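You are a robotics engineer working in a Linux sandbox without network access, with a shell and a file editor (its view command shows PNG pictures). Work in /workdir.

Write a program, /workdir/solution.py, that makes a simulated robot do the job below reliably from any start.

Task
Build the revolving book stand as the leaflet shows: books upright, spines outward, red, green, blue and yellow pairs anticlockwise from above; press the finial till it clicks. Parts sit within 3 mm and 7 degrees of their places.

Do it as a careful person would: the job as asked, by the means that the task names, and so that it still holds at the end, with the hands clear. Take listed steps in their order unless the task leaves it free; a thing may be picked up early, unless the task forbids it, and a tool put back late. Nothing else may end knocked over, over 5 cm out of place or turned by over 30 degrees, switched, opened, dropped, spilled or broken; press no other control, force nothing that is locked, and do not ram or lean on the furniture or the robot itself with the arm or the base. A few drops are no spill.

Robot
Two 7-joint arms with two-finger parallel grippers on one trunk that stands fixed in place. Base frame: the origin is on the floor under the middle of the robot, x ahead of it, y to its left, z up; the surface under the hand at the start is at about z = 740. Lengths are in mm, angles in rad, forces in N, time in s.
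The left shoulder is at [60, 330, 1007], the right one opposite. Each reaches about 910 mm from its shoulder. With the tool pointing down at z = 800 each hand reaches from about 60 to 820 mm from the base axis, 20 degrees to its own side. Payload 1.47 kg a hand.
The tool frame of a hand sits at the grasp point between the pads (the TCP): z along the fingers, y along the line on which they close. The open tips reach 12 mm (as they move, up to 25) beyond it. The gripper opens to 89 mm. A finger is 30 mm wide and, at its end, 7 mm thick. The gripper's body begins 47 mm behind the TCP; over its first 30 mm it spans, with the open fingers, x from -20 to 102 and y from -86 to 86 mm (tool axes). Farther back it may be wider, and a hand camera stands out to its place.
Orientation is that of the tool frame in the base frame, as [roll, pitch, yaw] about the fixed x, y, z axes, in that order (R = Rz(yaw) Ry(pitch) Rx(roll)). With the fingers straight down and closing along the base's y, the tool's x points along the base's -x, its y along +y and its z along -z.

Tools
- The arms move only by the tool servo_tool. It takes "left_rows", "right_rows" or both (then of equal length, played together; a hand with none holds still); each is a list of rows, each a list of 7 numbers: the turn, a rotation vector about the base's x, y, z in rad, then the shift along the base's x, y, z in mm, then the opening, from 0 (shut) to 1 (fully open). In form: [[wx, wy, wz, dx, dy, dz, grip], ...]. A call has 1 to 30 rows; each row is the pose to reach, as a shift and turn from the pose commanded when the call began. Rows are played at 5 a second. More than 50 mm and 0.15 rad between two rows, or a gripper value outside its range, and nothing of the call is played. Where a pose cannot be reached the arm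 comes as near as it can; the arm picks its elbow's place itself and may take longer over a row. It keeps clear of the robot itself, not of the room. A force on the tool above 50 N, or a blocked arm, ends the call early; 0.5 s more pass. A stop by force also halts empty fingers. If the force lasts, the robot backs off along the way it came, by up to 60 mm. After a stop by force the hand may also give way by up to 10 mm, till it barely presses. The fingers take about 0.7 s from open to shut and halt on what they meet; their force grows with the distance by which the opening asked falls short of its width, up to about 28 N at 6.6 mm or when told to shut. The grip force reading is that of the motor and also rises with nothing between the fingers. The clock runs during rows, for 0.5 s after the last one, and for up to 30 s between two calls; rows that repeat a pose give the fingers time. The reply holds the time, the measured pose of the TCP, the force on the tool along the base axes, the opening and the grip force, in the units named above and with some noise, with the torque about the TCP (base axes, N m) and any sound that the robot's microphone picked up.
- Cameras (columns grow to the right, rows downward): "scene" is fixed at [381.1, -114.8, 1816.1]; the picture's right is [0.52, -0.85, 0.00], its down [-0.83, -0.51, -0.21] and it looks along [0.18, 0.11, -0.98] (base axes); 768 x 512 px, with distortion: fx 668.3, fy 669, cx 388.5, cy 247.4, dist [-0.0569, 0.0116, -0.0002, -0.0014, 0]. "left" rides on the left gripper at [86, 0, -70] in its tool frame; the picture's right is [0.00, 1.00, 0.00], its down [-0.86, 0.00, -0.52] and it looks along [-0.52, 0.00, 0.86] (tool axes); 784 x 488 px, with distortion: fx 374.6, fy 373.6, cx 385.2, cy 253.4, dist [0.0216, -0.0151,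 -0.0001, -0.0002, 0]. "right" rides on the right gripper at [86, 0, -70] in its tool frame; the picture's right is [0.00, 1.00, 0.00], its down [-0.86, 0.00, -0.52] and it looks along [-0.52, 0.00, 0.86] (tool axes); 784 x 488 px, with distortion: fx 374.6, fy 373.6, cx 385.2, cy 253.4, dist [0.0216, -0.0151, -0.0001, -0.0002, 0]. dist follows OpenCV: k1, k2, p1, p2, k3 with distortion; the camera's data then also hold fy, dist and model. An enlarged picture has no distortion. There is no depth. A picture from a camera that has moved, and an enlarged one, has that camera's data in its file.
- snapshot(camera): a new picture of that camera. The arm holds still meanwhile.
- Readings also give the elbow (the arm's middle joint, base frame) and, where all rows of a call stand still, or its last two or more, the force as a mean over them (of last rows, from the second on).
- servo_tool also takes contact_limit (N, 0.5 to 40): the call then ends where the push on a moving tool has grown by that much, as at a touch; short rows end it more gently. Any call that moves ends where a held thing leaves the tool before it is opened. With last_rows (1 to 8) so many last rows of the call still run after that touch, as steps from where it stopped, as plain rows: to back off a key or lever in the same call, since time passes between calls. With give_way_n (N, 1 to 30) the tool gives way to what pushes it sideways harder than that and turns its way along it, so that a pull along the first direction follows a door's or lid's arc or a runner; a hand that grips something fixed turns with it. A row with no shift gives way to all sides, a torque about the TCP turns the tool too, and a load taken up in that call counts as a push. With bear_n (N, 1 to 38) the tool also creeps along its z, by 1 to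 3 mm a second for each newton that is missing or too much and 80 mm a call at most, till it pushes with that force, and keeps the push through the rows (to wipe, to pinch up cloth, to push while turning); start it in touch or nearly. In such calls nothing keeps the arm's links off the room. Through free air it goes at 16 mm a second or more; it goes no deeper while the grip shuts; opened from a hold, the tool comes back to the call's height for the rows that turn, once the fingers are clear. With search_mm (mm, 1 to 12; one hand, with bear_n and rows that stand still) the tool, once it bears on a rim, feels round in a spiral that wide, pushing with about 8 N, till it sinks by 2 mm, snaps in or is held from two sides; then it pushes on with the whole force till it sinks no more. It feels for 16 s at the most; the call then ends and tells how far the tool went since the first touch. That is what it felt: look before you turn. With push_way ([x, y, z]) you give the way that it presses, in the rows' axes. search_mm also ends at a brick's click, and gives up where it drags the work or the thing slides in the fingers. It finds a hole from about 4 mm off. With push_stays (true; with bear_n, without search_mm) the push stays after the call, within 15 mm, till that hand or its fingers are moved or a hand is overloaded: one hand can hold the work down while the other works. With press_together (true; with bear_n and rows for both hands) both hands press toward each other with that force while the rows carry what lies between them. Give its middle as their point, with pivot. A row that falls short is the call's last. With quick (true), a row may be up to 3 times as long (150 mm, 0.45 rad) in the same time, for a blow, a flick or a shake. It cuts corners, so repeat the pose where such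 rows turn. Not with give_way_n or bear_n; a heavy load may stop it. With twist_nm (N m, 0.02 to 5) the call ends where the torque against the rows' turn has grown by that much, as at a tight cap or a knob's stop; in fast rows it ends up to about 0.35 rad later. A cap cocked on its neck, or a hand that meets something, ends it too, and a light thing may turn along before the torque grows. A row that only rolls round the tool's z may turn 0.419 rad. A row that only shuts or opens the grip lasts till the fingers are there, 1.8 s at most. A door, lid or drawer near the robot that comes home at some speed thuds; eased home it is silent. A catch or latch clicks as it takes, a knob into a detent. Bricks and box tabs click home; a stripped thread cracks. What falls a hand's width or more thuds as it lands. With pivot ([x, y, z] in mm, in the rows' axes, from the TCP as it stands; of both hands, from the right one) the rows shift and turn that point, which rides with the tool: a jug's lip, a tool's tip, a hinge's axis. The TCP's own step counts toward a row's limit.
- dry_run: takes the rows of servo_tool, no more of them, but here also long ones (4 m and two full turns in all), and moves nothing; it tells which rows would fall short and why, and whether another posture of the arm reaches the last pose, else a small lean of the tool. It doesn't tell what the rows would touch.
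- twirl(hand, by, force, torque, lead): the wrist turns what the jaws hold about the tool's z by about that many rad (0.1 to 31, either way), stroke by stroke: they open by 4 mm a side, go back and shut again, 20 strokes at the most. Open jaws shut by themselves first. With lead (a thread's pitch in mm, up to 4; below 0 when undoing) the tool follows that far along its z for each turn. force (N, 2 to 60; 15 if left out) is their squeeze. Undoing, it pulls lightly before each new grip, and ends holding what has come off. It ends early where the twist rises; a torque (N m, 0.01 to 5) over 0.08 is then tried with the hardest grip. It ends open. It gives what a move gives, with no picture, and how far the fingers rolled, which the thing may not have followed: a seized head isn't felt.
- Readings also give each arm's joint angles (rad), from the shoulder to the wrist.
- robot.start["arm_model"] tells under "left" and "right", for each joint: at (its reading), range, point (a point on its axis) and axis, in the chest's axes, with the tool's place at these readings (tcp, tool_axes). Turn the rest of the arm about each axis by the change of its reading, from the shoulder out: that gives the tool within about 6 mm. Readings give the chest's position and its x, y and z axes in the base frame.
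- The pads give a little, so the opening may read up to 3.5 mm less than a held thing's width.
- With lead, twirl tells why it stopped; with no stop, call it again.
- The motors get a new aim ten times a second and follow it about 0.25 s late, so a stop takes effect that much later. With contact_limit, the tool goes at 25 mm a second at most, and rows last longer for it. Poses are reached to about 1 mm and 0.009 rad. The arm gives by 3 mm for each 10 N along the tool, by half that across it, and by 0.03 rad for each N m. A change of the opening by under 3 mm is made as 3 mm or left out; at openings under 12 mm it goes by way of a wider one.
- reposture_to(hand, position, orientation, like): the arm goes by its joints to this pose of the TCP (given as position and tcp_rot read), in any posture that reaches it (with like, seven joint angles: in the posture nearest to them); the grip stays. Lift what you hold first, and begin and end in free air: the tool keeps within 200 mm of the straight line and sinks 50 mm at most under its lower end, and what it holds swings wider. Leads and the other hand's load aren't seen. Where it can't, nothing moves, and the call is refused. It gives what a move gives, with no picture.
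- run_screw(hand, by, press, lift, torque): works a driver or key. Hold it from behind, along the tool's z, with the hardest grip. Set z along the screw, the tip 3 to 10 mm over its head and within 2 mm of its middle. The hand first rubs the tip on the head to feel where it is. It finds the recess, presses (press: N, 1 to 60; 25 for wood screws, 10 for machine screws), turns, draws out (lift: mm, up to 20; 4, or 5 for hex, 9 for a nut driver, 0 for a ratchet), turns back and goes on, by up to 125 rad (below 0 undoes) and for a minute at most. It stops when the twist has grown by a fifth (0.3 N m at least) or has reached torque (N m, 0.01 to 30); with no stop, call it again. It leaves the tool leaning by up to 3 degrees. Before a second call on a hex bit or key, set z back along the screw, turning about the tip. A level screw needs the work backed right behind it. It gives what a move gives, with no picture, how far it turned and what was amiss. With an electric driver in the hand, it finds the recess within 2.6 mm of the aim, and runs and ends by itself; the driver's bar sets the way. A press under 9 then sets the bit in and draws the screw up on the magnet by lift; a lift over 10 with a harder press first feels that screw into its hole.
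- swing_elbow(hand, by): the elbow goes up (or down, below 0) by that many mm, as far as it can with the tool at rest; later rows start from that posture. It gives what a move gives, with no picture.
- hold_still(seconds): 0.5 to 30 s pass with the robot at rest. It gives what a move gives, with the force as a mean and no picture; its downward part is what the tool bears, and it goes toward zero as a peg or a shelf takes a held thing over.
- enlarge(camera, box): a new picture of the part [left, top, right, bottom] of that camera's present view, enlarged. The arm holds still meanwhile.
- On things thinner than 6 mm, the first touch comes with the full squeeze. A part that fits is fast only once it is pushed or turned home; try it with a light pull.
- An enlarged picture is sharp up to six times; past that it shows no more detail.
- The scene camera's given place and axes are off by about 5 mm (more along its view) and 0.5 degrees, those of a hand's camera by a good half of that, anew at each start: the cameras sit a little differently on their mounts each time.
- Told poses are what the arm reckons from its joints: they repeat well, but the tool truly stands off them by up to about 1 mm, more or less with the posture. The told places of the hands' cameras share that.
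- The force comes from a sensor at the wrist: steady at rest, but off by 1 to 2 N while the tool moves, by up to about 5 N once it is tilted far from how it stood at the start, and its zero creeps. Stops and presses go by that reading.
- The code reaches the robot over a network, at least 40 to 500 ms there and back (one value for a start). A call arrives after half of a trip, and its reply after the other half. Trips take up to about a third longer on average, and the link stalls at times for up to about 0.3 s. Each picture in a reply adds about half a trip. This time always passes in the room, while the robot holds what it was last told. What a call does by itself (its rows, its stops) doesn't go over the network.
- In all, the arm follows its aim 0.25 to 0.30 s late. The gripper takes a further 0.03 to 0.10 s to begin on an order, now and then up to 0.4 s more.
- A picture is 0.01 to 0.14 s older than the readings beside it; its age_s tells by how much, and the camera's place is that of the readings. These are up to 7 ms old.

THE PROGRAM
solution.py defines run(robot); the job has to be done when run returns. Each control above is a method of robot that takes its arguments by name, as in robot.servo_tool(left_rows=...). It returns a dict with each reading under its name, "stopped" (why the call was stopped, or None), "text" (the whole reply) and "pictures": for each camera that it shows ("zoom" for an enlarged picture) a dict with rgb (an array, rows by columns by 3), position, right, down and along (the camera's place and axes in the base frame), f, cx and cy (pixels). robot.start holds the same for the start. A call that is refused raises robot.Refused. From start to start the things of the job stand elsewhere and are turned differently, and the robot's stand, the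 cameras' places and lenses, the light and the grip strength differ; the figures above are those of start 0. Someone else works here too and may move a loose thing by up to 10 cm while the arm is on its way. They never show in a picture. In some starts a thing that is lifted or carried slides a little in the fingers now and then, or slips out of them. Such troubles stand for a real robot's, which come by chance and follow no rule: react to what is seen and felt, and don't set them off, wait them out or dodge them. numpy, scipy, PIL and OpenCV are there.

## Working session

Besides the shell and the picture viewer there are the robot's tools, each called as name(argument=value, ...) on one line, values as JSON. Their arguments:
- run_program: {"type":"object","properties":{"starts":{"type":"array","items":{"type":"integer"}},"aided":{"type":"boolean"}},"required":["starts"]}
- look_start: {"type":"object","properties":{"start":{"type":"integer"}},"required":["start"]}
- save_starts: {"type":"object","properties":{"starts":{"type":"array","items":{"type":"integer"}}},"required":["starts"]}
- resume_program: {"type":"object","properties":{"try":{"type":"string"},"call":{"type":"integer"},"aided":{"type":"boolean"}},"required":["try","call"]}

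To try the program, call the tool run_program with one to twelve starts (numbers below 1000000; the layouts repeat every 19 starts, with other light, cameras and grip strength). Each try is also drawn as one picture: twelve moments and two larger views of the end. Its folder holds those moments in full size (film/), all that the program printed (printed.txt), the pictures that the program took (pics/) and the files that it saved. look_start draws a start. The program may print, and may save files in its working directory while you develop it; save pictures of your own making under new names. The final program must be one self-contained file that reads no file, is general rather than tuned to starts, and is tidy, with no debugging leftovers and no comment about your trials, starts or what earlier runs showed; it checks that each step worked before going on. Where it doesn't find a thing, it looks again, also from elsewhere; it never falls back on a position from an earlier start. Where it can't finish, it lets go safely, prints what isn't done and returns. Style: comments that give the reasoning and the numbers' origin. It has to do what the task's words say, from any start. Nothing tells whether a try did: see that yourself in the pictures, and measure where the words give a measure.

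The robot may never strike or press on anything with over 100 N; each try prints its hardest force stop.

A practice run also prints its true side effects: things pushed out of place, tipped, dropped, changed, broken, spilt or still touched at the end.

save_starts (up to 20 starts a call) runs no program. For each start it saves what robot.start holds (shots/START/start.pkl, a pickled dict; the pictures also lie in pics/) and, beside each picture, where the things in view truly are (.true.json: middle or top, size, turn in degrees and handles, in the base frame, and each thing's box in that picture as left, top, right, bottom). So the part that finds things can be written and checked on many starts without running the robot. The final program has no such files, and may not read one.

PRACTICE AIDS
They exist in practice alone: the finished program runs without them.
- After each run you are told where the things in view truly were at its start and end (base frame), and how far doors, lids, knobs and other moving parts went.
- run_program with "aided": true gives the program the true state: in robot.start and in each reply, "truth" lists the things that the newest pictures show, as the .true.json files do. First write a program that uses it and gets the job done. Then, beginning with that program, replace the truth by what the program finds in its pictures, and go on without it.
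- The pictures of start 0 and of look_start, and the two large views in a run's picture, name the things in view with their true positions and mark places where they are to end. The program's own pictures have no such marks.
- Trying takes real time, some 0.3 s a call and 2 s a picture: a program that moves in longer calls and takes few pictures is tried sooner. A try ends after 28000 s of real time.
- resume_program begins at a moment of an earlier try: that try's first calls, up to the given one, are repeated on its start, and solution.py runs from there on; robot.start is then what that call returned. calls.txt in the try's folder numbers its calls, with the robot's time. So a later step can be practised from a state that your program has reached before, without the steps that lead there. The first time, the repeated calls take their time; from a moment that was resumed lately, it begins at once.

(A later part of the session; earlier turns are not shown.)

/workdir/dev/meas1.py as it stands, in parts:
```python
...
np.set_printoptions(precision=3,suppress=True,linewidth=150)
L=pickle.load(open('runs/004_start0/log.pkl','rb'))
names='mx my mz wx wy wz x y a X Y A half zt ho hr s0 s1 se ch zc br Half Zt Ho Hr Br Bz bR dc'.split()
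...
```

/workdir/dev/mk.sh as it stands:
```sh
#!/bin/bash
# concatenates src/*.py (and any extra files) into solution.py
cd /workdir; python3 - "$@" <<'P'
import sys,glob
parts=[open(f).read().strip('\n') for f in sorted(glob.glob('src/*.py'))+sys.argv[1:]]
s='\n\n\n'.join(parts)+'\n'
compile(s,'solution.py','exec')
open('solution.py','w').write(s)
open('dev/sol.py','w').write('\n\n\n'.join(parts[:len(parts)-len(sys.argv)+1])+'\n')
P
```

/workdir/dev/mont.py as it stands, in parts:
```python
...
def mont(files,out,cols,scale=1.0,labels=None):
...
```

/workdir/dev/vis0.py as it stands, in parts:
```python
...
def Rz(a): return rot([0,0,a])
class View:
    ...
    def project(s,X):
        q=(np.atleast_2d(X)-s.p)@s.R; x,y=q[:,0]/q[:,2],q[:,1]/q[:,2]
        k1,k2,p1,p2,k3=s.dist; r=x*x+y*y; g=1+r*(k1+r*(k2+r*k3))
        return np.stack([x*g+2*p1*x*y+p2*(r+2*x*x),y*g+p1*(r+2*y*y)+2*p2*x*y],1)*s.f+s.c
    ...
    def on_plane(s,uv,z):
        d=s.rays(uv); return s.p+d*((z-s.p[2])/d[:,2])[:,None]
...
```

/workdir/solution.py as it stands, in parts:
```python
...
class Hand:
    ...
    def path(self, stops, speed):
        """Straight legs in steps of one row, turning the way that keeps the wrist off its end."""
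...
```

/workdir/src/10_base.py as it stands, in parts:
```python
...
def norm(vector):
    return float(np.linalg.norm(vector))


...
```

run_program(starts=[19,20,21,22,23,24,25,26,28,29], aided=true)

```text
start 19: the program ran to its end; ended at 20 s after 14 calls; force stops 0; side effects: none; picture: runs/006_start19/film.png
truly, at the start (base frame, mm): weighted foot middle [565.0, -20.0, 818.0], turned 164.0 degrees; bearing ring middle [703.0, 57.0, 744.0], turned -129.0 degrees; lower deck middle [668.0, 306.0, 795.0], turned -93.0 degrees; top deck middle [502.0, 314.0, 759.0], turned -93.0 degrees; partition middle [448.0, 168.0, 792.0], turned -93.0 degrees; turned post middle [480.0, -191.0, 799.0], turned -90.0 degrees; miniature book middle [655.0, -246.0, 783.0], turned -87.0 degrees; miniature book middle [753.0, -347.0, 775.0], turned -32.0 degrees; partition middle [490.0, 166.0, 792.0], turned -93.0 degrees; turned post middle [480.0, -247.0, 799.0], turned -90.0 degrees; miniature book middle [537.0, -184.0, 783.0], turned 145.0 degrees; miniature book middle [574.0, -415.0, 775.0], turned 85.0 degrees; partition middle [532.0, 164.0, 792.0], turned -93.0 degrees; turned post middle [480.0, -303.0, 799.0], turned -90.0 degrees; miniature book middle [537.0, -303.0, 783.0], turned 77.0 degrees; miniature book middle [655.0, -188.0, 783.0], turned -92.0 degrees
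truly, at the end (base frame, mm): weighted foot middle [565.0, -20.0, 818.0], turned 164.0 degrees; bearing ring middle [703.0, 57.0, 744.0], turned -129.0 degrees; lower deck middle [668.0, 306.0, 795.0], turned -93.0 degrees; top deck middle [502.0, 314.0, 759.0], turned -93.0 degrees; partition middle [448.0, 168.0, 792.0], turned -93.0 degrees; turned post middle [480.0, -191.0, 799.0], turned -90.0 degrees; miniature book middle [655.0, -246.0, 783.0], turned -87.0 degrees; miniature book middle [753.0, -347.0, 775.0], turned -32.0 degrees; partition middle [490.0, 166.0, 792.0], turned -93.0 degrees; turned post middle [480.0, -247.0, 799.0], turned -90.0 degrees; miniature book middle [537.0, -184.0, 783.0], turned 145.0 degrees; miniature book middle [574.0, -415.0, 775.0], turned 85.0 degrees; partition middle [532.0, 164.0, 792.0], turned -93.0 degrees; turned post middle [480.0, -303.0, 799.0], turned -90.0 degrees; miniature book middle [537.0, -303.0, 783.0], turned 77.0 degrees; miniature book middle [655.0, -188.0, 783.0], turned -92.0 degrees
1798934246.3587172 28.31569504737854

start 20: the program ran to its end; ended at 21 s after 14 calls; force stops 0; side effects: none; picture: runs/006_start20/film.png
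truly, at the start (base frame, mm): weighted foot middle [374.0, -179.0, 818.0], turned 20.0 degrees; bearing ring middle [479.0, 15.0, 752.0], turned -72.0 degrees; lower deck middle [513.0, 170.0, 795.0], turned -86.0 degrees; top deck middle [347.0, 158.0, 759.0], turned -86.0 degrees; partition middle [311.0, 7.0, 792.0], turned -86.0 degrees; turned post middle [322.0, -337.0, 799.0], turned -89.0 degrees; miniature book middle [498.0, -389.0, 783.0], turned -86.0 degrees; miniature book middle [604.0, -557.0, 775.0], turned -155.0 degrees; partition middle [353.0, 10.0, 792.0], turned -86.0 degrees; turned post middle [323.0, -393.0, 799.0], turned -89.0 degrees; miniature book middle [370.0, -334.0, 783.0], turned 35.0 degrees; miniature book middle [285.0, -589.0, 775.0], turned -111.0 degrees; partition middle [395.0, 13.0, 792.0], turned -86.0 degrees; turned post middle [324.0, -449.0, 799.0], turned -89.0 degrees; miniature book middle [477.0, -490.0, 783.0], turned 45.0 degrees; miniature book middle [497.0, -331.0, 783.0], turned -91.0 degrees
truly, at the end (base frame, mm): weighted foot middle [374.0, -179.0, 818.0], turned 20.0 degrees; bearing ring middle [479.0, 15.0, 752.0], turned -72.0 degrees; lower deck middle [513.0, 170.0, 795.0], turned -86.0 degrees; top deck middle [347.0, 158.0, 759.0], turned -86.0 degrees; partition middle [311.0, 7.0, 792.0], turned -86.0 degrees; turned post middle [322.0, -337.0, 799.0], turned -89.0 degrees; miniature book middle [498.0, -389.0, 783.0], turned -86.0 degrees; miniature book middle [604.0, -557.0, 775.0], turned -155.0 degrees; partition middle [353.0, 10.0, 792.0], turned -86.0 degrees; turned post middle [323.0, -393.0, 799.0], turned -89.0 degrees; miniature book middle [370.0, -334.0, 783.0], turned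 35.0 degrees; miniature book middle [285.0, -589.0, 775.0], turned -111.0 degrees; partition middle [395.0, 13.0, 792.0], turned -86.0 degrees; turned post middle [324.0, -449.0, 799.0], turned -89.0 degrees; miniature book middle [477.0, -490.0, 783.0], turned 45.0 degrees; miniature book middle [497.0, -331.0, 783.0], turned -91.0 degrees
1798934259.2069259 29.589954614639282

start 21: the program ran to its end; ended at 22 s after 14 calls; force stops 0; side effects: none; picture: runs/006_start21/film.png
truly, at the start (base frame, mm): weighted foot middle [488.0, -44.0, 818.0], turned 7.0 degrees; bearing ring middle [524.0, 178.0, 752.0], turned 60.0 degrees; lower deck middle [518.0, 293.0, 795.0], turned -90.0 degrees; top deck middle [352.0, 293.0, 759.0], turned -90.0 degrees; partition middle [305.0, 145.0, 792.0], turned -90.0 degrees; turned post middle [349.0, -175.0, 799.0], turned -102.0 degrees; miniature book middle [509.0, -265.0, 783.0], turned -99.0 degrees; miniature book middle [377.0, -434.0, 775.0], turned 89.0 degrees; partition middle [347.0, 145.0, 792.0], turned -90.0 degrees; turned post middle [338.0, -230.0, 799.0], turned -102.0 degrees; miniature book middle [431.0, -189.0, 783.0], turned -106.0 degrees; miniature book middle [485.0, -379.0, 783.0], turned -98.0 degrees; partition middle [389.0, 145.0, 792.0], turned -90.0 degrees; turned post middle [326.0, -285.0, 799.0], turned -102.0 degrees; miniature book middle [377.0, -311.0, 783.0], turned -44.0 degrees; miniature book middle [521.0, -208.0, 783.0], turned -104.0 degrees
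truly, at the end (base frame, mm): weighted foot middle [488.0, -44.0, 818.0], turned 7.0 degrees; bearing ring middle [524.0, 178.0, 752.0], turned 60.0 degrees; lower deck middle [518.0, 293.0, 795.0], turned -90.0 degrees; top deck middle [352.0, 293.0, 759.0], turned -90.0 degrees; partition middle [305.0, 145.0, 792.0], turned -90.0 degrees; turned post middle [349.0, -175.0, 799.0], turned -102.0 degrees; miniature book middle [509.0, -265.0, 783.0], turned -99.0 degrees; miniature book middle [377.0, -434.0, 775.0], turned 89.0 degrees; partition middle [347.0, 145.0, 792.0], turned -90.0 degrees; turned post middle [338.0, -230.0, 799.0], turned -102.0 degrees; miniature book middle [431.0, -189.0, 783.0], turned -106.0 degrees; miniature book middle [485.0, -379.0, 783.0], turned -98.0 degrees; partition middle [389.0, 145.0, 792.0], turned -90.0 degrees; turned post middle [326.0, -285.0, 799.0], turned -102.0 degrees; miniature book middle [377.0, -311.0, 783.0], turned -44.0 degrees; miniature book middle [521.0, -208.0, 783.0], turned -104.0 degrees
1798934206.9674318 36.691240072250366

start 22: the program ran to its end; ended at 23 s after 14 calls; force stops 0; side effects: none; picture: runs/006_start22/film.png
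truly, at the start (base frame, mm): weighted foot middle [517.0, -57.0, 818.0], turned -95.0 degrees; bearing ring middle [605.0, 69.0, 752.0], turned 31.0 degrees; lower deck middle [621.0, 208.0, 795.0], turned -90.0 degrees; top deck middle [452.0, 243.0, 759.0], turned -90.0 degrees; partition middle [405.0, 95.0, 792.0], turned -90.0 degrees; turned post middle [430.0, -241.0, 799.0], turned -90.0 degrees; miniature book middle [574.0, -300.0, 783.0], turned 53.0 degrees; miniature book middle [484.0, -350.0, 783.0], turned -105.0 degrees; partition middle [447.0, 95.0, 792.0], turned -90.0 degrees; turned post middle [430.0, -297.0, 799.0], turned -90.0 degrees; miniature book middle [513.0, -238.0, 783.0], turned -94.0 degrees; miniature book middle [605.0, -412.0, 783.0], turned -86.0 degrees; partition middle [489.0, 95.0, 792.0], turned -90.0 degrees; turned post middle [430.0, -353.0, 799.0], turned -90.0 degrees; miniature book middle [398.0, -480.0, 775.0], turned -14.0 degrees; miniature book middle [605.0, -238.0, 783.0], turned -92.0 degrees
truly, at the end (base frame, mm): weighted foot middle [517.0, -57.0, 818.0], turned -95.0 degrees; bearing ring middle [605.0, 69.0, 752.0], turned 31.0 degrees; lower deck middle [621.0, 208.0, 795.0], turned -90.0 degrees; top deck middle [452.0, 243.0, 759.0], turned -90.0 degrees; partition middle [405.0, 95.0, 792.0], turned -90.0 degrees; turned post middle [430.0, -241.0, 799.0], turned -90.0 degrees; miniature book middle [574.0, -300.0, 783.0], turned 53.0 degrees; miniature book middle [484.0, -350.0, 783.0], turned -105.0 degrees; partition middle [447.0, 95.0, 792.0], turned -90.0 degrees; turned post middle [430.0, -297.0, 799.0], turned -90.0 degrees; miniature book middle [513.0, -238.0, 783.0], turned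 -94.0 degrees; miniature book middle [605.0, -412.0, 783.0], turned -86.0 degrees; partition middle [489.0, 95.0, 792.0], turned -90.0 degrees; turned post middle [430.0, -353.0, 799.0], turned -90.0 degrees; miniature book middle [398.0, -480.0, 775.0], turned -14.0 degrees; miniature book middle [605.0, -238.0, 783.0], turned -92.0 degrees
1798934258.0757413 29.915257453918457

start 23: the program ran to its end; ended at 21 s after 14 calls; force stops 0; side effects: none; picture: runs/006_start23/film.png
truly, at the start (base frame, mm): weighted foot middle [490.0, -143.0, 818.0], turned -19.0 degrees; bearing ring middle [468.0, 72.0, 752.0], turned -146.0 degrees; lower deck middle [515.0, 195.0, 795.0], turned -92.0 degrees; top deck middle [349.0, 200.0, 759.0], turned -92.0 degrees; partition middle [298.0, 54.0, 792.0], turned -92.0 degrees; turned post middle [330.0, -291.0, 799.0], turned -90.0 degrees; miniature book middle [505.0, -346.0, 783.0], turned -87.0 degrees; miniature book middle [583.0, -463.0, 775.0], turned 162.0 degrees; partition middle [340.0, 53.0, 792.0], turned -92.0 degrees; turned post middle [330.0, -347.0, 799.0], turned -90.0 degrees; miniature book middle [413.0, -288.0, 783.0], turned -94.0 degrees; miniature book middle [352.0, -539.0, 775.0], turned -153.0 degrees; partition middle [382.0, 51.0, 792.0], turned -92.0 degrees; turned post middle [330.0, -403.0, 799.0], turned -90.0 degrees; miniature book middle [413.0, -462.0, 783.0], turned -88.0 degrees; miniature book middle [505.0, -288.0, 783.0], turned -92.0 degrees
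truly, at the end (base frame, mm): weighted foot middle [490.0, -143.0, 818.0], turned -19.0 degrees; bearing ring middle [468.0, 72.0, 752.0], turned -146.0 degrees; lower deck middle [515.0, 195.0, 795.0], turned -92.0 degrees; top deck middle [349.0, 200.0, 759.0], turned -92.0 degrees; partition middle [298.0, 54.0, 792.0], turned -92.0 degrees; turned post middle [330.0, -291.0, 799.0], turned -90.0 degrees; miniature book middle [505.0, -346.0, 783.0], turned -87.0 degrees; miniature book middle [583.0, -463.0, 775.0], turned 162.0 degrees; partition middle [340.0, 53.0, 792.0], turned -92.0 degrees; turned post middle [330.0, -347.0, 799.0], turned -90.0 degrees; miniature book middle [413.0, -288.0, 783.0], turned -94.0 degrees; miniature book middle [352.0, -539.0, 775.0], turned -153.0 degrees; partition middle [382.0, 51.0, 792.0], turned -92.0 degrees; turned post middle [330.0, -403.0, 799.0], turned -90.0 degrees; miniature book middle [413.0, -462.0, 783.0], turned -88.0 degrees; miniature book middle [505.0, -288.0, 783.0], turned -92.0 degrees
1798934274.8913198 26.49837017059326

start 24: the program ran to its end; ended at 24 s after 14 calls; force stops 0; side effects: none; picture: runs/006_start24/film.png
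truly, at the start (base frame, mm): weighted foot middle [555.0, -121.0, 818.0], turned -94.0 degrees; bearing ring middle [578.0, 79.0, 752.0], turned -179.0 degrees; lower deck middle [568.0, 193.0, 795.0], turned -90.0 degrees; top deck middle [402.0, 193.0, 759.0], turned -90.0 degrees; partition middle [355.0, 45.0, 792.0], turned -90.0 degrees; turned post middle [380.0, -291.0, 799.0], turned -90.0 degrees; miniature book middle [555.0, -346.0, 783.0], turned -87.0 degrees; miniature book middle [437.0, -528.0, 775.0], turned -6.0 degrees; partition middle [397.0, 45.0, 792.0], turned -90.0 degrees; turned post middle [380.0, -347.0, 799.0], turned -90.0 degrees; miniature book middle [438.0, -284.0, 783.0], turned 106.0 degrees; miniature book middle [510.0, -531.0, 775.0], turned -97.0 degrees; partition middle [439.0, 45.0, 792.0], turned -90.0 degrees; turned post middle [380.0, -403.0, 799.0], turned -90.0 degrees; miniature book middle [418.0, -401.0, 783.0], turned 171.0 degrees; miniature book middle [555.0, -288.0, 783.0], turned -92.0 degrees
truly, at the end (base frame, mm): weighted foot middle [555.0, -121.0, 818.0], turned -94.0 degrees; bearing ring middle [578.0, 79.0, 752.0], turned -179.0 degrees; lower deck middle [568.0, 193.0, 795.0], turned -90.0 degrees; top deck middle [402.0, 193.0, 759.0], turned -90.0 degrees; partition middle [355.0, 45.0, 792.0], turned -90.0 degrees; turned post middle [380.0, -291.0, 799.0], turned -90.0 degrees; miniature book middle [555.0, -346.0, 783.0], turned -87.0 degrees; miniature book middle [437.0, -528.0, 775.0], turned -6.0 degrees; partition middle [397.0, 45.0, 792.0], turned -90.0 degrees; turned post middle [380.0, -347.0, 799.0], turned -90.0 degrees; miniature book middle [438.0, -284.0, 783.0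], turned 106.0 degrees; miniature book middle [510.0, -531.0, 775.0], turned -97.0 degrees; partition middle [439.0, 45.0, 792.0], turned -90.0 degrees; turned post middle [380.0, -403.0, 799.0], turned -90.0 degrees; miniature book middle [418.0, -401.0, 783.0], turned 171.0 degrees; miniature book middle [555.0, -288.0, 783.0], turned -92.0 degrees
1798934218.854555 38.00547385215759

start 25: the program ran to its end; ended at 19 s after 14 calls; force stops 0; side effects: none; picture: runs/006_start25/film.png
truly, at the start (base frame, mm): weighted foot middle [548.0, 8.0, 818.0], turned 163.0 degrees; bearing ring middle [581.0, 205.0, 752.0], turned -94.0 degrees; lower deck middle [615.0, 351.0, 795.0], turned -94.0 degrees; top deck middle [449.0, 363.0, 759.0], turned -94.0 degrees; partition middle [392.0, 218.0, 792.0], turned -94.0 degrees; turned post middle [430.0, -141.0, 799.0], turned -90.0 degrees; miniature book middle [605.0, -196.0, 783.0], turned -87.0 degrees; miniature book middle [588.0, -246.0, 783.0], turned -65.0 degrees; partition middle [434.0, 216.0, 792.0], turned -94.0 degrees; turned post middle [430.0, -197.0, 799.0], turned -90.0 degrees; miniature book middle [513.0, -138.0, 783.0], turned -94.0 degrees; miniature book middle [390.0, -388.0, 775.0], turned 78.0 degrees; partition middle [476.0, 213.0, 792.0], turned -94.0 degrees; turned post middle [430.0, -253.0, 799.0], turned -90.0 degrees; miniature book middle [590.0, -381.0, 775.0], turned -94.0 degrees; miniature book middle [605.0, -138.0, 783.0], turned -92.0 degrees
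truly, at the end (base frame, mm): weighted foot middle [548.0, 8.0, 818.0], turned 163.0 degrees; bearing ring middle [581.0, 205.0, 752.0], turned -94.0 degrees; lower deck middle [615.0, 351.0, 795.0], turned -94.0 degrees; top deck middle [449.0, 363.0, 759.0], turned -94.0 degrees; partition middle [392.0, 218.0, 792.0], turned -94.0 degrees; turned post middle [430.0, -141.0, 799.0], turned -90.0 degrees; miniature book middle [605.0, -196.0, 783.0], turned -87.0 degrees; miniature book middle [588.0, -246.0, 783.0], turned -65.0 degrees; partition middle [434.0, 216.0, 792.0], turned -94.0 degrees; turned post middle [430.0, -197.0, 799.0], turned -90.0 degrees; miniature book middle [513.0, -138.0, 783.0], turned -94.0 degrees; miniature book middle [390.0, -388.0, 775.0], turned 78.0 degrees; partition middle [476.0, 213.0, 792.0], turned -94.0 degrees; turned post middle [430.0, -253.0, 799.0], turned -90.0 degrees; miniature book middle [590.0, -381.0, 775.0], turned -94.0 degrees; miniature book middle [605.0, -138.0, 783.0], turned -92.0 degrees
1798934260.654197 26.780352115631104

start 26: the program ran to its end; ended at 21 s after 14 calls; force stops 0; side effects: none; picture: runs/006_start26/film.png
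truly, at the start (base frame, mm): weighted foot middle [494.0, -128.0, 818.0], turned -74.0 degrees; bearing ring middle [477.0, 42.0, 752.0], turned -96.0 degrees; lower deck middle [516.0, 187.0, 795.0], turned -96.0 degrees; top deck middle [351.0, 205.0, 759.0], turned -96.0 degrees; partition middle [288.0, 62.0, 792.0], turned -96.0 degrees; turned post middle [330.0, -291.0, 799.0], turned -90.0 degrees; miniature book middle [505.0, -346.0, 783.0], turned -87.0 degrees; miniature book middle [587.0, -417.0, 775.0], turned -2.0 degrees; partition middle [330.0, 58.0, 792.0], turned -96.0 degrees; turned post middle [330.0, -347.0, 799.0], turned -90.0 degrees; miniature book middle [413.0, -288.0, 783.0], turned -94.0 degrees; miniature book middle [605.0, -503.0, 775.0], turned 60.0 degrees; partition middle [372.0, 53.0, 792.0], turned -96.0 degrees; turned post middle [330.0, -403.0, 799.0], turned -90.0 degrees; miniature book middle [376.0, -539.0, 775.0], turned 56.0 degrees; miniature book middle [505.0, -288.0, 783.0], turned -92.0 degrees
truly, at the end (base frame, mm): weighted foot middle [494.0, -128.0, 818.0], turned -74.0 degrees; bearing ring middle [477.0, 42.0, 752.0], turned -96.0 degrees; lower deck middle [516.0, 187.0, 795.0], turned -96.0 degrees; top deck middle [351.0, 205.0, 759.0], turned -96.0 degrees; partition middle [288.0, 62.0, 792.0], turned -96.0 degrees; turned post middle [330.0, -291.0, 799.0], turned -90.0 degrees; miniature book middle [505.0, -346.0, 783.0], turned -87.0 degrees; miniature book middle [587.0, -417.0, 775.0], turned -2.0 degrees; partition middle [330.0, 58.0, 792.0], turned -96.0 degrees; turned post middle [330.0, -347.0, 799.0], turned -90.0 degrees; miniature book middle [413.0, -288.0, 783.0], turned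 -94.0 degrees; miniature book middle [605.0, -503.0, 775.0], turned 60.0 degrees; partition middle [372.0, 53.0, 792.0], turned -96.0 degrees; turned post middle [330.0, -403.0, 799.0], turned -90.0 degrees; miniature book middle [376.0, -539.0, 775.0], turned 56.0 degrees; miniature book middle [505.0, -288.0, 783.0], turned -92.0 degrees
1798934218.3092396 34.3583025932312

start 28: the program ran to its end; ended at 19 s after 14 calls; force stops 0; side effects: none; picture: runs/006_start28/film.png
truly, at the start (base frame, mm): weighted foot middle [383.0, -83.0, 818.0], turned -71.0 degrees; bearing ring middle [490.0, 105.0, 752.0], turned -156.0 degrees; lower deck middle [518.0, 243.0, 795.0], turned -90.0 degrees; top deck middle [352.0, 243.0, 759.0], turned -90.0 degrees; partition middle [305.0, 95.0, 792.0], turned -90.0 degrees; turned post middle [330.0, -241.0, 799.0], turned -90.0 degrees; miniature book middle [505.0, -296.0, 783.0], turned -87.0 degrees; miniature book middle [425.0, -413.0, 783.0], turned -72.0 degrees; partition middle [347.0, 95.0, 792.0], turned -90.0 degrees; turned post middle [330.0, -297.0, 799.0], turned -90.0 degrees; miniature book middle [430.0, -236.0, 783.0], turned 131.0 degrees; miniature book middle [505.0, -412.0, 783.0], turned -86.0 degrees; partition middle [389.0, 95.0, 792.0], turned -90.0 degrees; turned post middle [330.0, -353.0, 799.0], turned -90.0 degrees; miniature book middle [593.0, -366.0, 775.0], turned -157.0 degrees; miniature book middle [505.0, -238.0, 783.0], turned -92.0 degrees
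truly, at the end (base frame, mm): weighted foot middle [383.0, -83.0, 818.0], turned -71.0 degrees; bearing ring middle [490.0, 105.0, 752.0], turned -156.0 degrees; lower deck middle [518.0, 243.0, 795.0], turned -90.0 degrees; top deck middle [352.0, 243.0, 759.0], turned -90.0 degrees; partition middle [305.0, 95.0, 792.0], turned -90.0 degrees; turned post middle [330.0, -241.0, 799.0], turned -90.0 degrees; miniature book middle [505.0, -296.0, 783.0], turned -87.0 degrees; miniature book middle [425.0, -413.0, 783.0], turned -72.0 degrees; partition middle [347.0, 95.0, 792.0], turned -90.0 degrees; turned post middle [330.0, -297.0, 799.0], turned -90.0 degrees; miniature book middle [430.0, -236.0, 783.0], turned 131.0 degrees; miniature book middle [505.0, -412.0, 783.0], turned -86.0 degrees; partition middle [389.0, 95.0, 792.0], turned -90.0 degrees; turned post middle [330.0, -353.0, 799.0], turned -90.0 degrees; miniature book middle [593.0, -366.0, 775.0], turned -157.0 degrees; miniature book middle [505.0, -238.0, 783.0], turned -92.0 degrees
1798934288.8151627 23.34059500694275

start 29: the program ran to its end; ended at 22 s after 14 calls; force stops 0; side effects: none; picture: runs/006_start29/film.png
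truly, at the start (base frame, mm): weighted foot middle [447.0, -92.0, 818.0], turned -87.0 degrees; bearing ring middle [297.0, 4.0, 744.0], turned 33.0 degrees; lower deck middle [518.0, 243.0, 795.0], turned -90.0 degrees; top deck middle [352.0, 243.0, 759.0], turned -90.0 degrees; partition middle [305.0, 95.0, 792.0], turned -90.0 degrees; turned post middle [330.0, -241.0, 799.0], turned -90.0 degrees; miniature book middle [505.0, -296.0, 783.0], turned -87.0 degrees; miniature book middle [278.0, -476.0, 775.0], turned 27.0 degrees; partition middle [347.0, 95.0, 792.0], turned -90.0 degrees; turned post middle [330.0, -297.0, 799.0], turned -90.0 degrees; miniature book middle [413.0, -238.0, 783.0], turned -94.0 degrees; miniature book middle [592.0, -353.0, 775.0], turned 6.0 degrees; partition middle [389.0, 95.0, 792.0], turned -90.0 degrees; turned post middle [330.0, -353.0, 799.0], turned -90.0 degrees; miniature book middle [445.0, -351.0, 783.0], turned -24.0 degrees; miniature book middle [505.0, -238.0, 783.0], turned -92.0 degrees
truly, at the end (base frame, mm): weighted foot middle [447.0, -92.0, 818.0], turned -87.0 degrees; bearing ring middle [297.0, 4.0, 744.0], turned 33.0 degrees; lower deck middle [518.0, 243.0, 795.0], turned -90.0 degrees; top deck middle [352.0, 243.0, 759.0], turned -90.0 degrees; partition middle [305.0, 95.0, 792.0], turned -90.0 degrees; turned post middle [330.0, -241.0, 799.0], turned -90.0 degrees; miniature book middle [505.0, -296.0, 783.0], turned -87.0 degrees; miniature book middle [278.0, -476.0, 775.0], turned 27.0 degrees; partition middle [347.0, 95.0, 792.0], turned -90.0 degrees; turned post middle [330.0, -297.0, 799.0], turned -90.0 degrees; miniature book middle [413.0, -238.0, 783.0], turned -94.0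 degrees; miniature book middle [592.0, -353.0, 775.0], turned 6.0 degrees; partition middle [389.0, 95.0, 792.0], turned -90.0 degrees; turned post middle [330.0, -353.0, 799.0], turned -90.0 degrees; miniature book middle [445.0, -351.0, 783.0], turned -24.0 degrees; miniature book middle [505.0, -238.0, 783.0], turned -92.0 degrees
1798934219.2313457 36.955578088760376
```

```bash
cd /workdir
python3 - <<'E'
import sys,pickle; sys.path.insert(0,'dev'); from mont import mont
ims=[];lab=[]
for s in (19,20,21,22,23,24,25,26,28,29):
    L=pickle.load(open(f'runs/006_start{s}/log.pkl','rb'))
    for i in (0,5): ims.append(L[i]['pic']['rgb'][:400,60:680]);lab.append(f'{s} {i}')
mont(ims,'dev/a.png',4,0.63,lab)
E
```

```text
(no output)
```

View /workdir/dev/a.png

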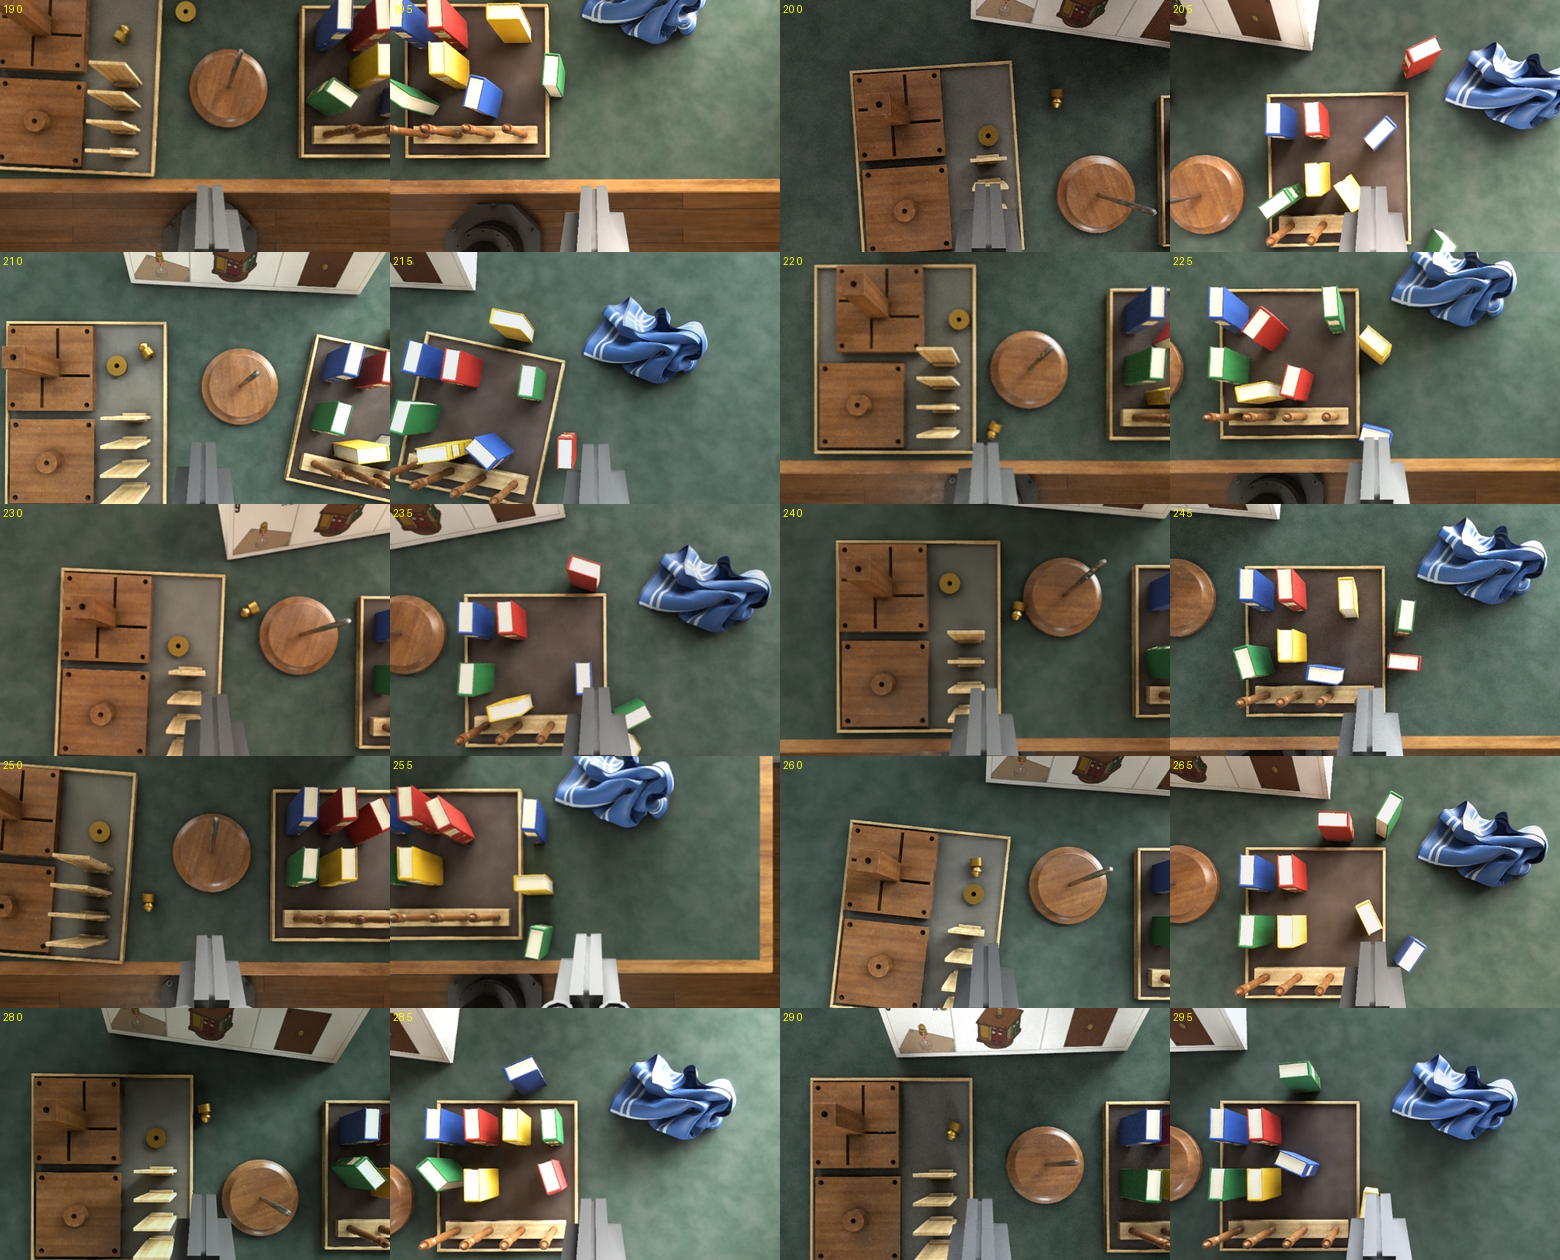

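```bash
cd /workdir; cat > dev/cols.py <<'E'
import sys,pickle,glob; sys.path.insert(0,'dev')
from vis0 import *
np.set_printoptions(precision=2,suppress=True,linewidth=170)
S={}
for f in sorted(glob.glob('runs/006_*/log.pkl')):
    for e in pickle.load(open(f,'rb')):
        v=View(e['pic']); im=v.img
        r,g,b=im.transpose(2,0,1); m=(g>1.12*r)&(g>1.02*b)&(g<1.7*r)
        tab=np.median(im[m],0); S.setdefault('table',[]).append(tab)
        gain=np.array([.76,1,.84])/(tab/tab[1])
        def add(n,X):
            u=v.project(X)[0]
            if 5<u[0]<779 and 5<u[1]<290:
                c=im[int(u[1]+.5),int(u[0]+.5)]; S.setdefault(n,[]).append(c); S.setdefault(n+'_b',[]).append(c*gain/tab[1]*80)
        for t in e['truth']:
            c=np.array(t['centre']); top=t['foot_top_z'][1]; R=Rz(np.radians(t['yaw']))
            P=lambda x,y,z:np.r_[c[:2],z]+R@[x,y,0]
            n=t['name']
            if 'foot' in n: add('foot',P(40,0,758))
            if 'ring' in n: add('ring',P(11,0,top))
            if n=='top deck': add('deck',P(45,0,756))
            if 'part' in n: add('part',P(0,0,825))
            if 'book' in n: add('page',P(0,0,top-2))
            if 'post' in n: add('post',P(0,0,830))
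for n,c in S.items():
    c=np.array(c); q=lambda a:np.percentile(a,[3,15,50,85,97])
    print('%-7s'%n,'G/R',q(c[:,1]/c[:,0]),'B/R',q(c[:,2]/c[:,0]),'max',q(c.max(1)).round(),'hue',q(60*(c[:,1]-c[:,2])/(c[:,0]-c[:,2]+.01)).round())
E
python3 dev/cols.py; python3 - <<'E'
import sys,pickle,json; sys.path.insert(0,'dev')
from vis0 import *; from mont import mont
from PIL import Image
def load(p):
    d=json.load(open(p+'.json')); d['rgb']=np.array(Image.open(p+'.png').convert('RGB')); return d
def ortho(v,o,ax,r,zr,k):
    # picture resampled on the plane through an axis that faces the camera
    ax=np.array(ax,float); s=np.cross(ax,v.p-o); s/=np.linalg.norm(s)
    A,B=np.meshgrid(np.arange(zr[0],zr[1],1/k),np.arange(-r,r,1/k))
    uv=v.project((o+A[...,None]*ax+B[...,None]*s).reshape(-1,3)).reshape(*A.shape,2).astype('f4')
    im=cv2.remap(v.rgb,uv[...,0],uv[...,1],cv2.INTER_CUBIC)
    for a in range(int(np.ceil(zr[0]/5))*5,zr[1],5):
        x=int((a-zr[0])*k); im[::4,x]=(0,255,255); cv2.putText(im,str(a),(x+2,30),0,.4,(255,255,255))
    for b in range(-int(r//5)*5,r,5): im[int((b+r)*k),::4]=(0,255,255)
    return im
v=View(load('runs/002_start0/pics/009_zoom'))
a,b=v.on_plane([[147,249],[252,199]],758); print(a,b,np.linalg.norm(b-a))
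i1=ortho(v,a,(b-a)/np.linalg.norm(b-a),14,(-5,40),14)
L=pickle.load(open('runs/004_start0/log.pkl','rb'))
v=View(L[19]['pic']); i2=ortho(v,np.array([480,-303,750.]),[0,0,1],14,(-5,108),12)
v=View(load('runs/002_start0/pics/019_zoom')); i3=ortho(v,np.array([480,-359,750.]),[0,0,1],14,(-5,108),12)
mont([i1,i2,i3],'dev/a.png',1,0.8)
E
```

```text
table   G/R [1.14 1.15 1.2  1.23 1.26] B/R [0.94 0.97 1.02 1.1  1.12] max [ 58.  66.  84. 103. 116.] hue [-1374.  -555.   -84.   550.  3142.]
foot    G/R [0.66 0.67 0.69 0.73 0.89] B/R [0.4  0.41 0.44 0.52 0.7 ] max [ 75. 130. 156. 172. 204.] hue [25. 26. 27. 28. 38.]
foot_b  G/R [0.74 0.75 0.76 0.81 0.95] B/R [0.45 0.46 0.48 0.54 0.7 ] max [ 77. 112. 138. 152. 171.] hue [31. 32. 33. 35. 49.]
ring    G/R [0.68 0.71 0.75 0.79 0.81] B/R [0.2  0.26 0.29 0.34 0.37] max [ 78.  99. 130. 159. 191.] hue [35. 36. 39. 41. 42.]
ring_b  G/R [0.77 0.79 0.82 0.86 0.89] B/R [0.21 0.28 0.32 0.36 0.4 ] max [ 60.  96. 125. 146. 157.] hue [41. 42. 44. 47. 49.]
deck    G/R [0.64 0.65 0.69 0.71 0.73] B/R [0.37 0.37 0.44 0.48 0.49] max [104. 107. 120. 135. 138.] hue [26. 26. 27. 27. 29.]
deck_b  G/R [0.72 0.73 0.76 0.78 0.81] B/R [0.42 0.43 0.47 0.52 0.53] max [107. 110. 112. 119. 125.] hue [31. 32. 32. 33. 36.]
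part    G/R [0.76 0.79 0.85 0.9  0.95] B/R [0.45 0.5  0.6  0.66 0.73] max [ 95. 139. 206. 242. 243.] hue [34. 35. 38. 42. 49.]
part_b  G/R [0.86 0.88 0.95 0.99 1.07] B/R [0.52 0.56 0.67 0.72 0.81] max [113. 145. 189. 202. 215.] hue [42. 44. 50. 58. 83.]
post    G/R [0.63 0.65 0.68 0.72 0.75] B/R [0.32 0.34 0.41 0.45 0.49] max [ 71.  72.  98. 185. 210.] hue [25. 25. 27. 29. 32.]
post_b  G/R [0.7  0.72 0.75 0.8  0.84] B/R [0.34 0.4  0.46 0.49 0.56] max [ 64.  70.  85. 120. 135.] hue [30. 31. 33. 36. 39.]
page    G/R [0.95 0.97 1.   1.   1.04] B/R [0.8  0.87 0.95 1.   1.03] max [212. 235. 254. 255. 255.] hue [-170.    5.   49.   60.   91.]
page_b  G/R [1.05 1.07 1.1  1.12 1.15] B/R [0.88 0.92 1.03 1.09 1.14] max [159. 179. 219. 267. 293.] hue [-381. -151.  -17.  167. 1371.]
[643.95490963 173.80489837 758.        ] [669.84537147 157.78722596 758.        ] 30.444734254839705
```

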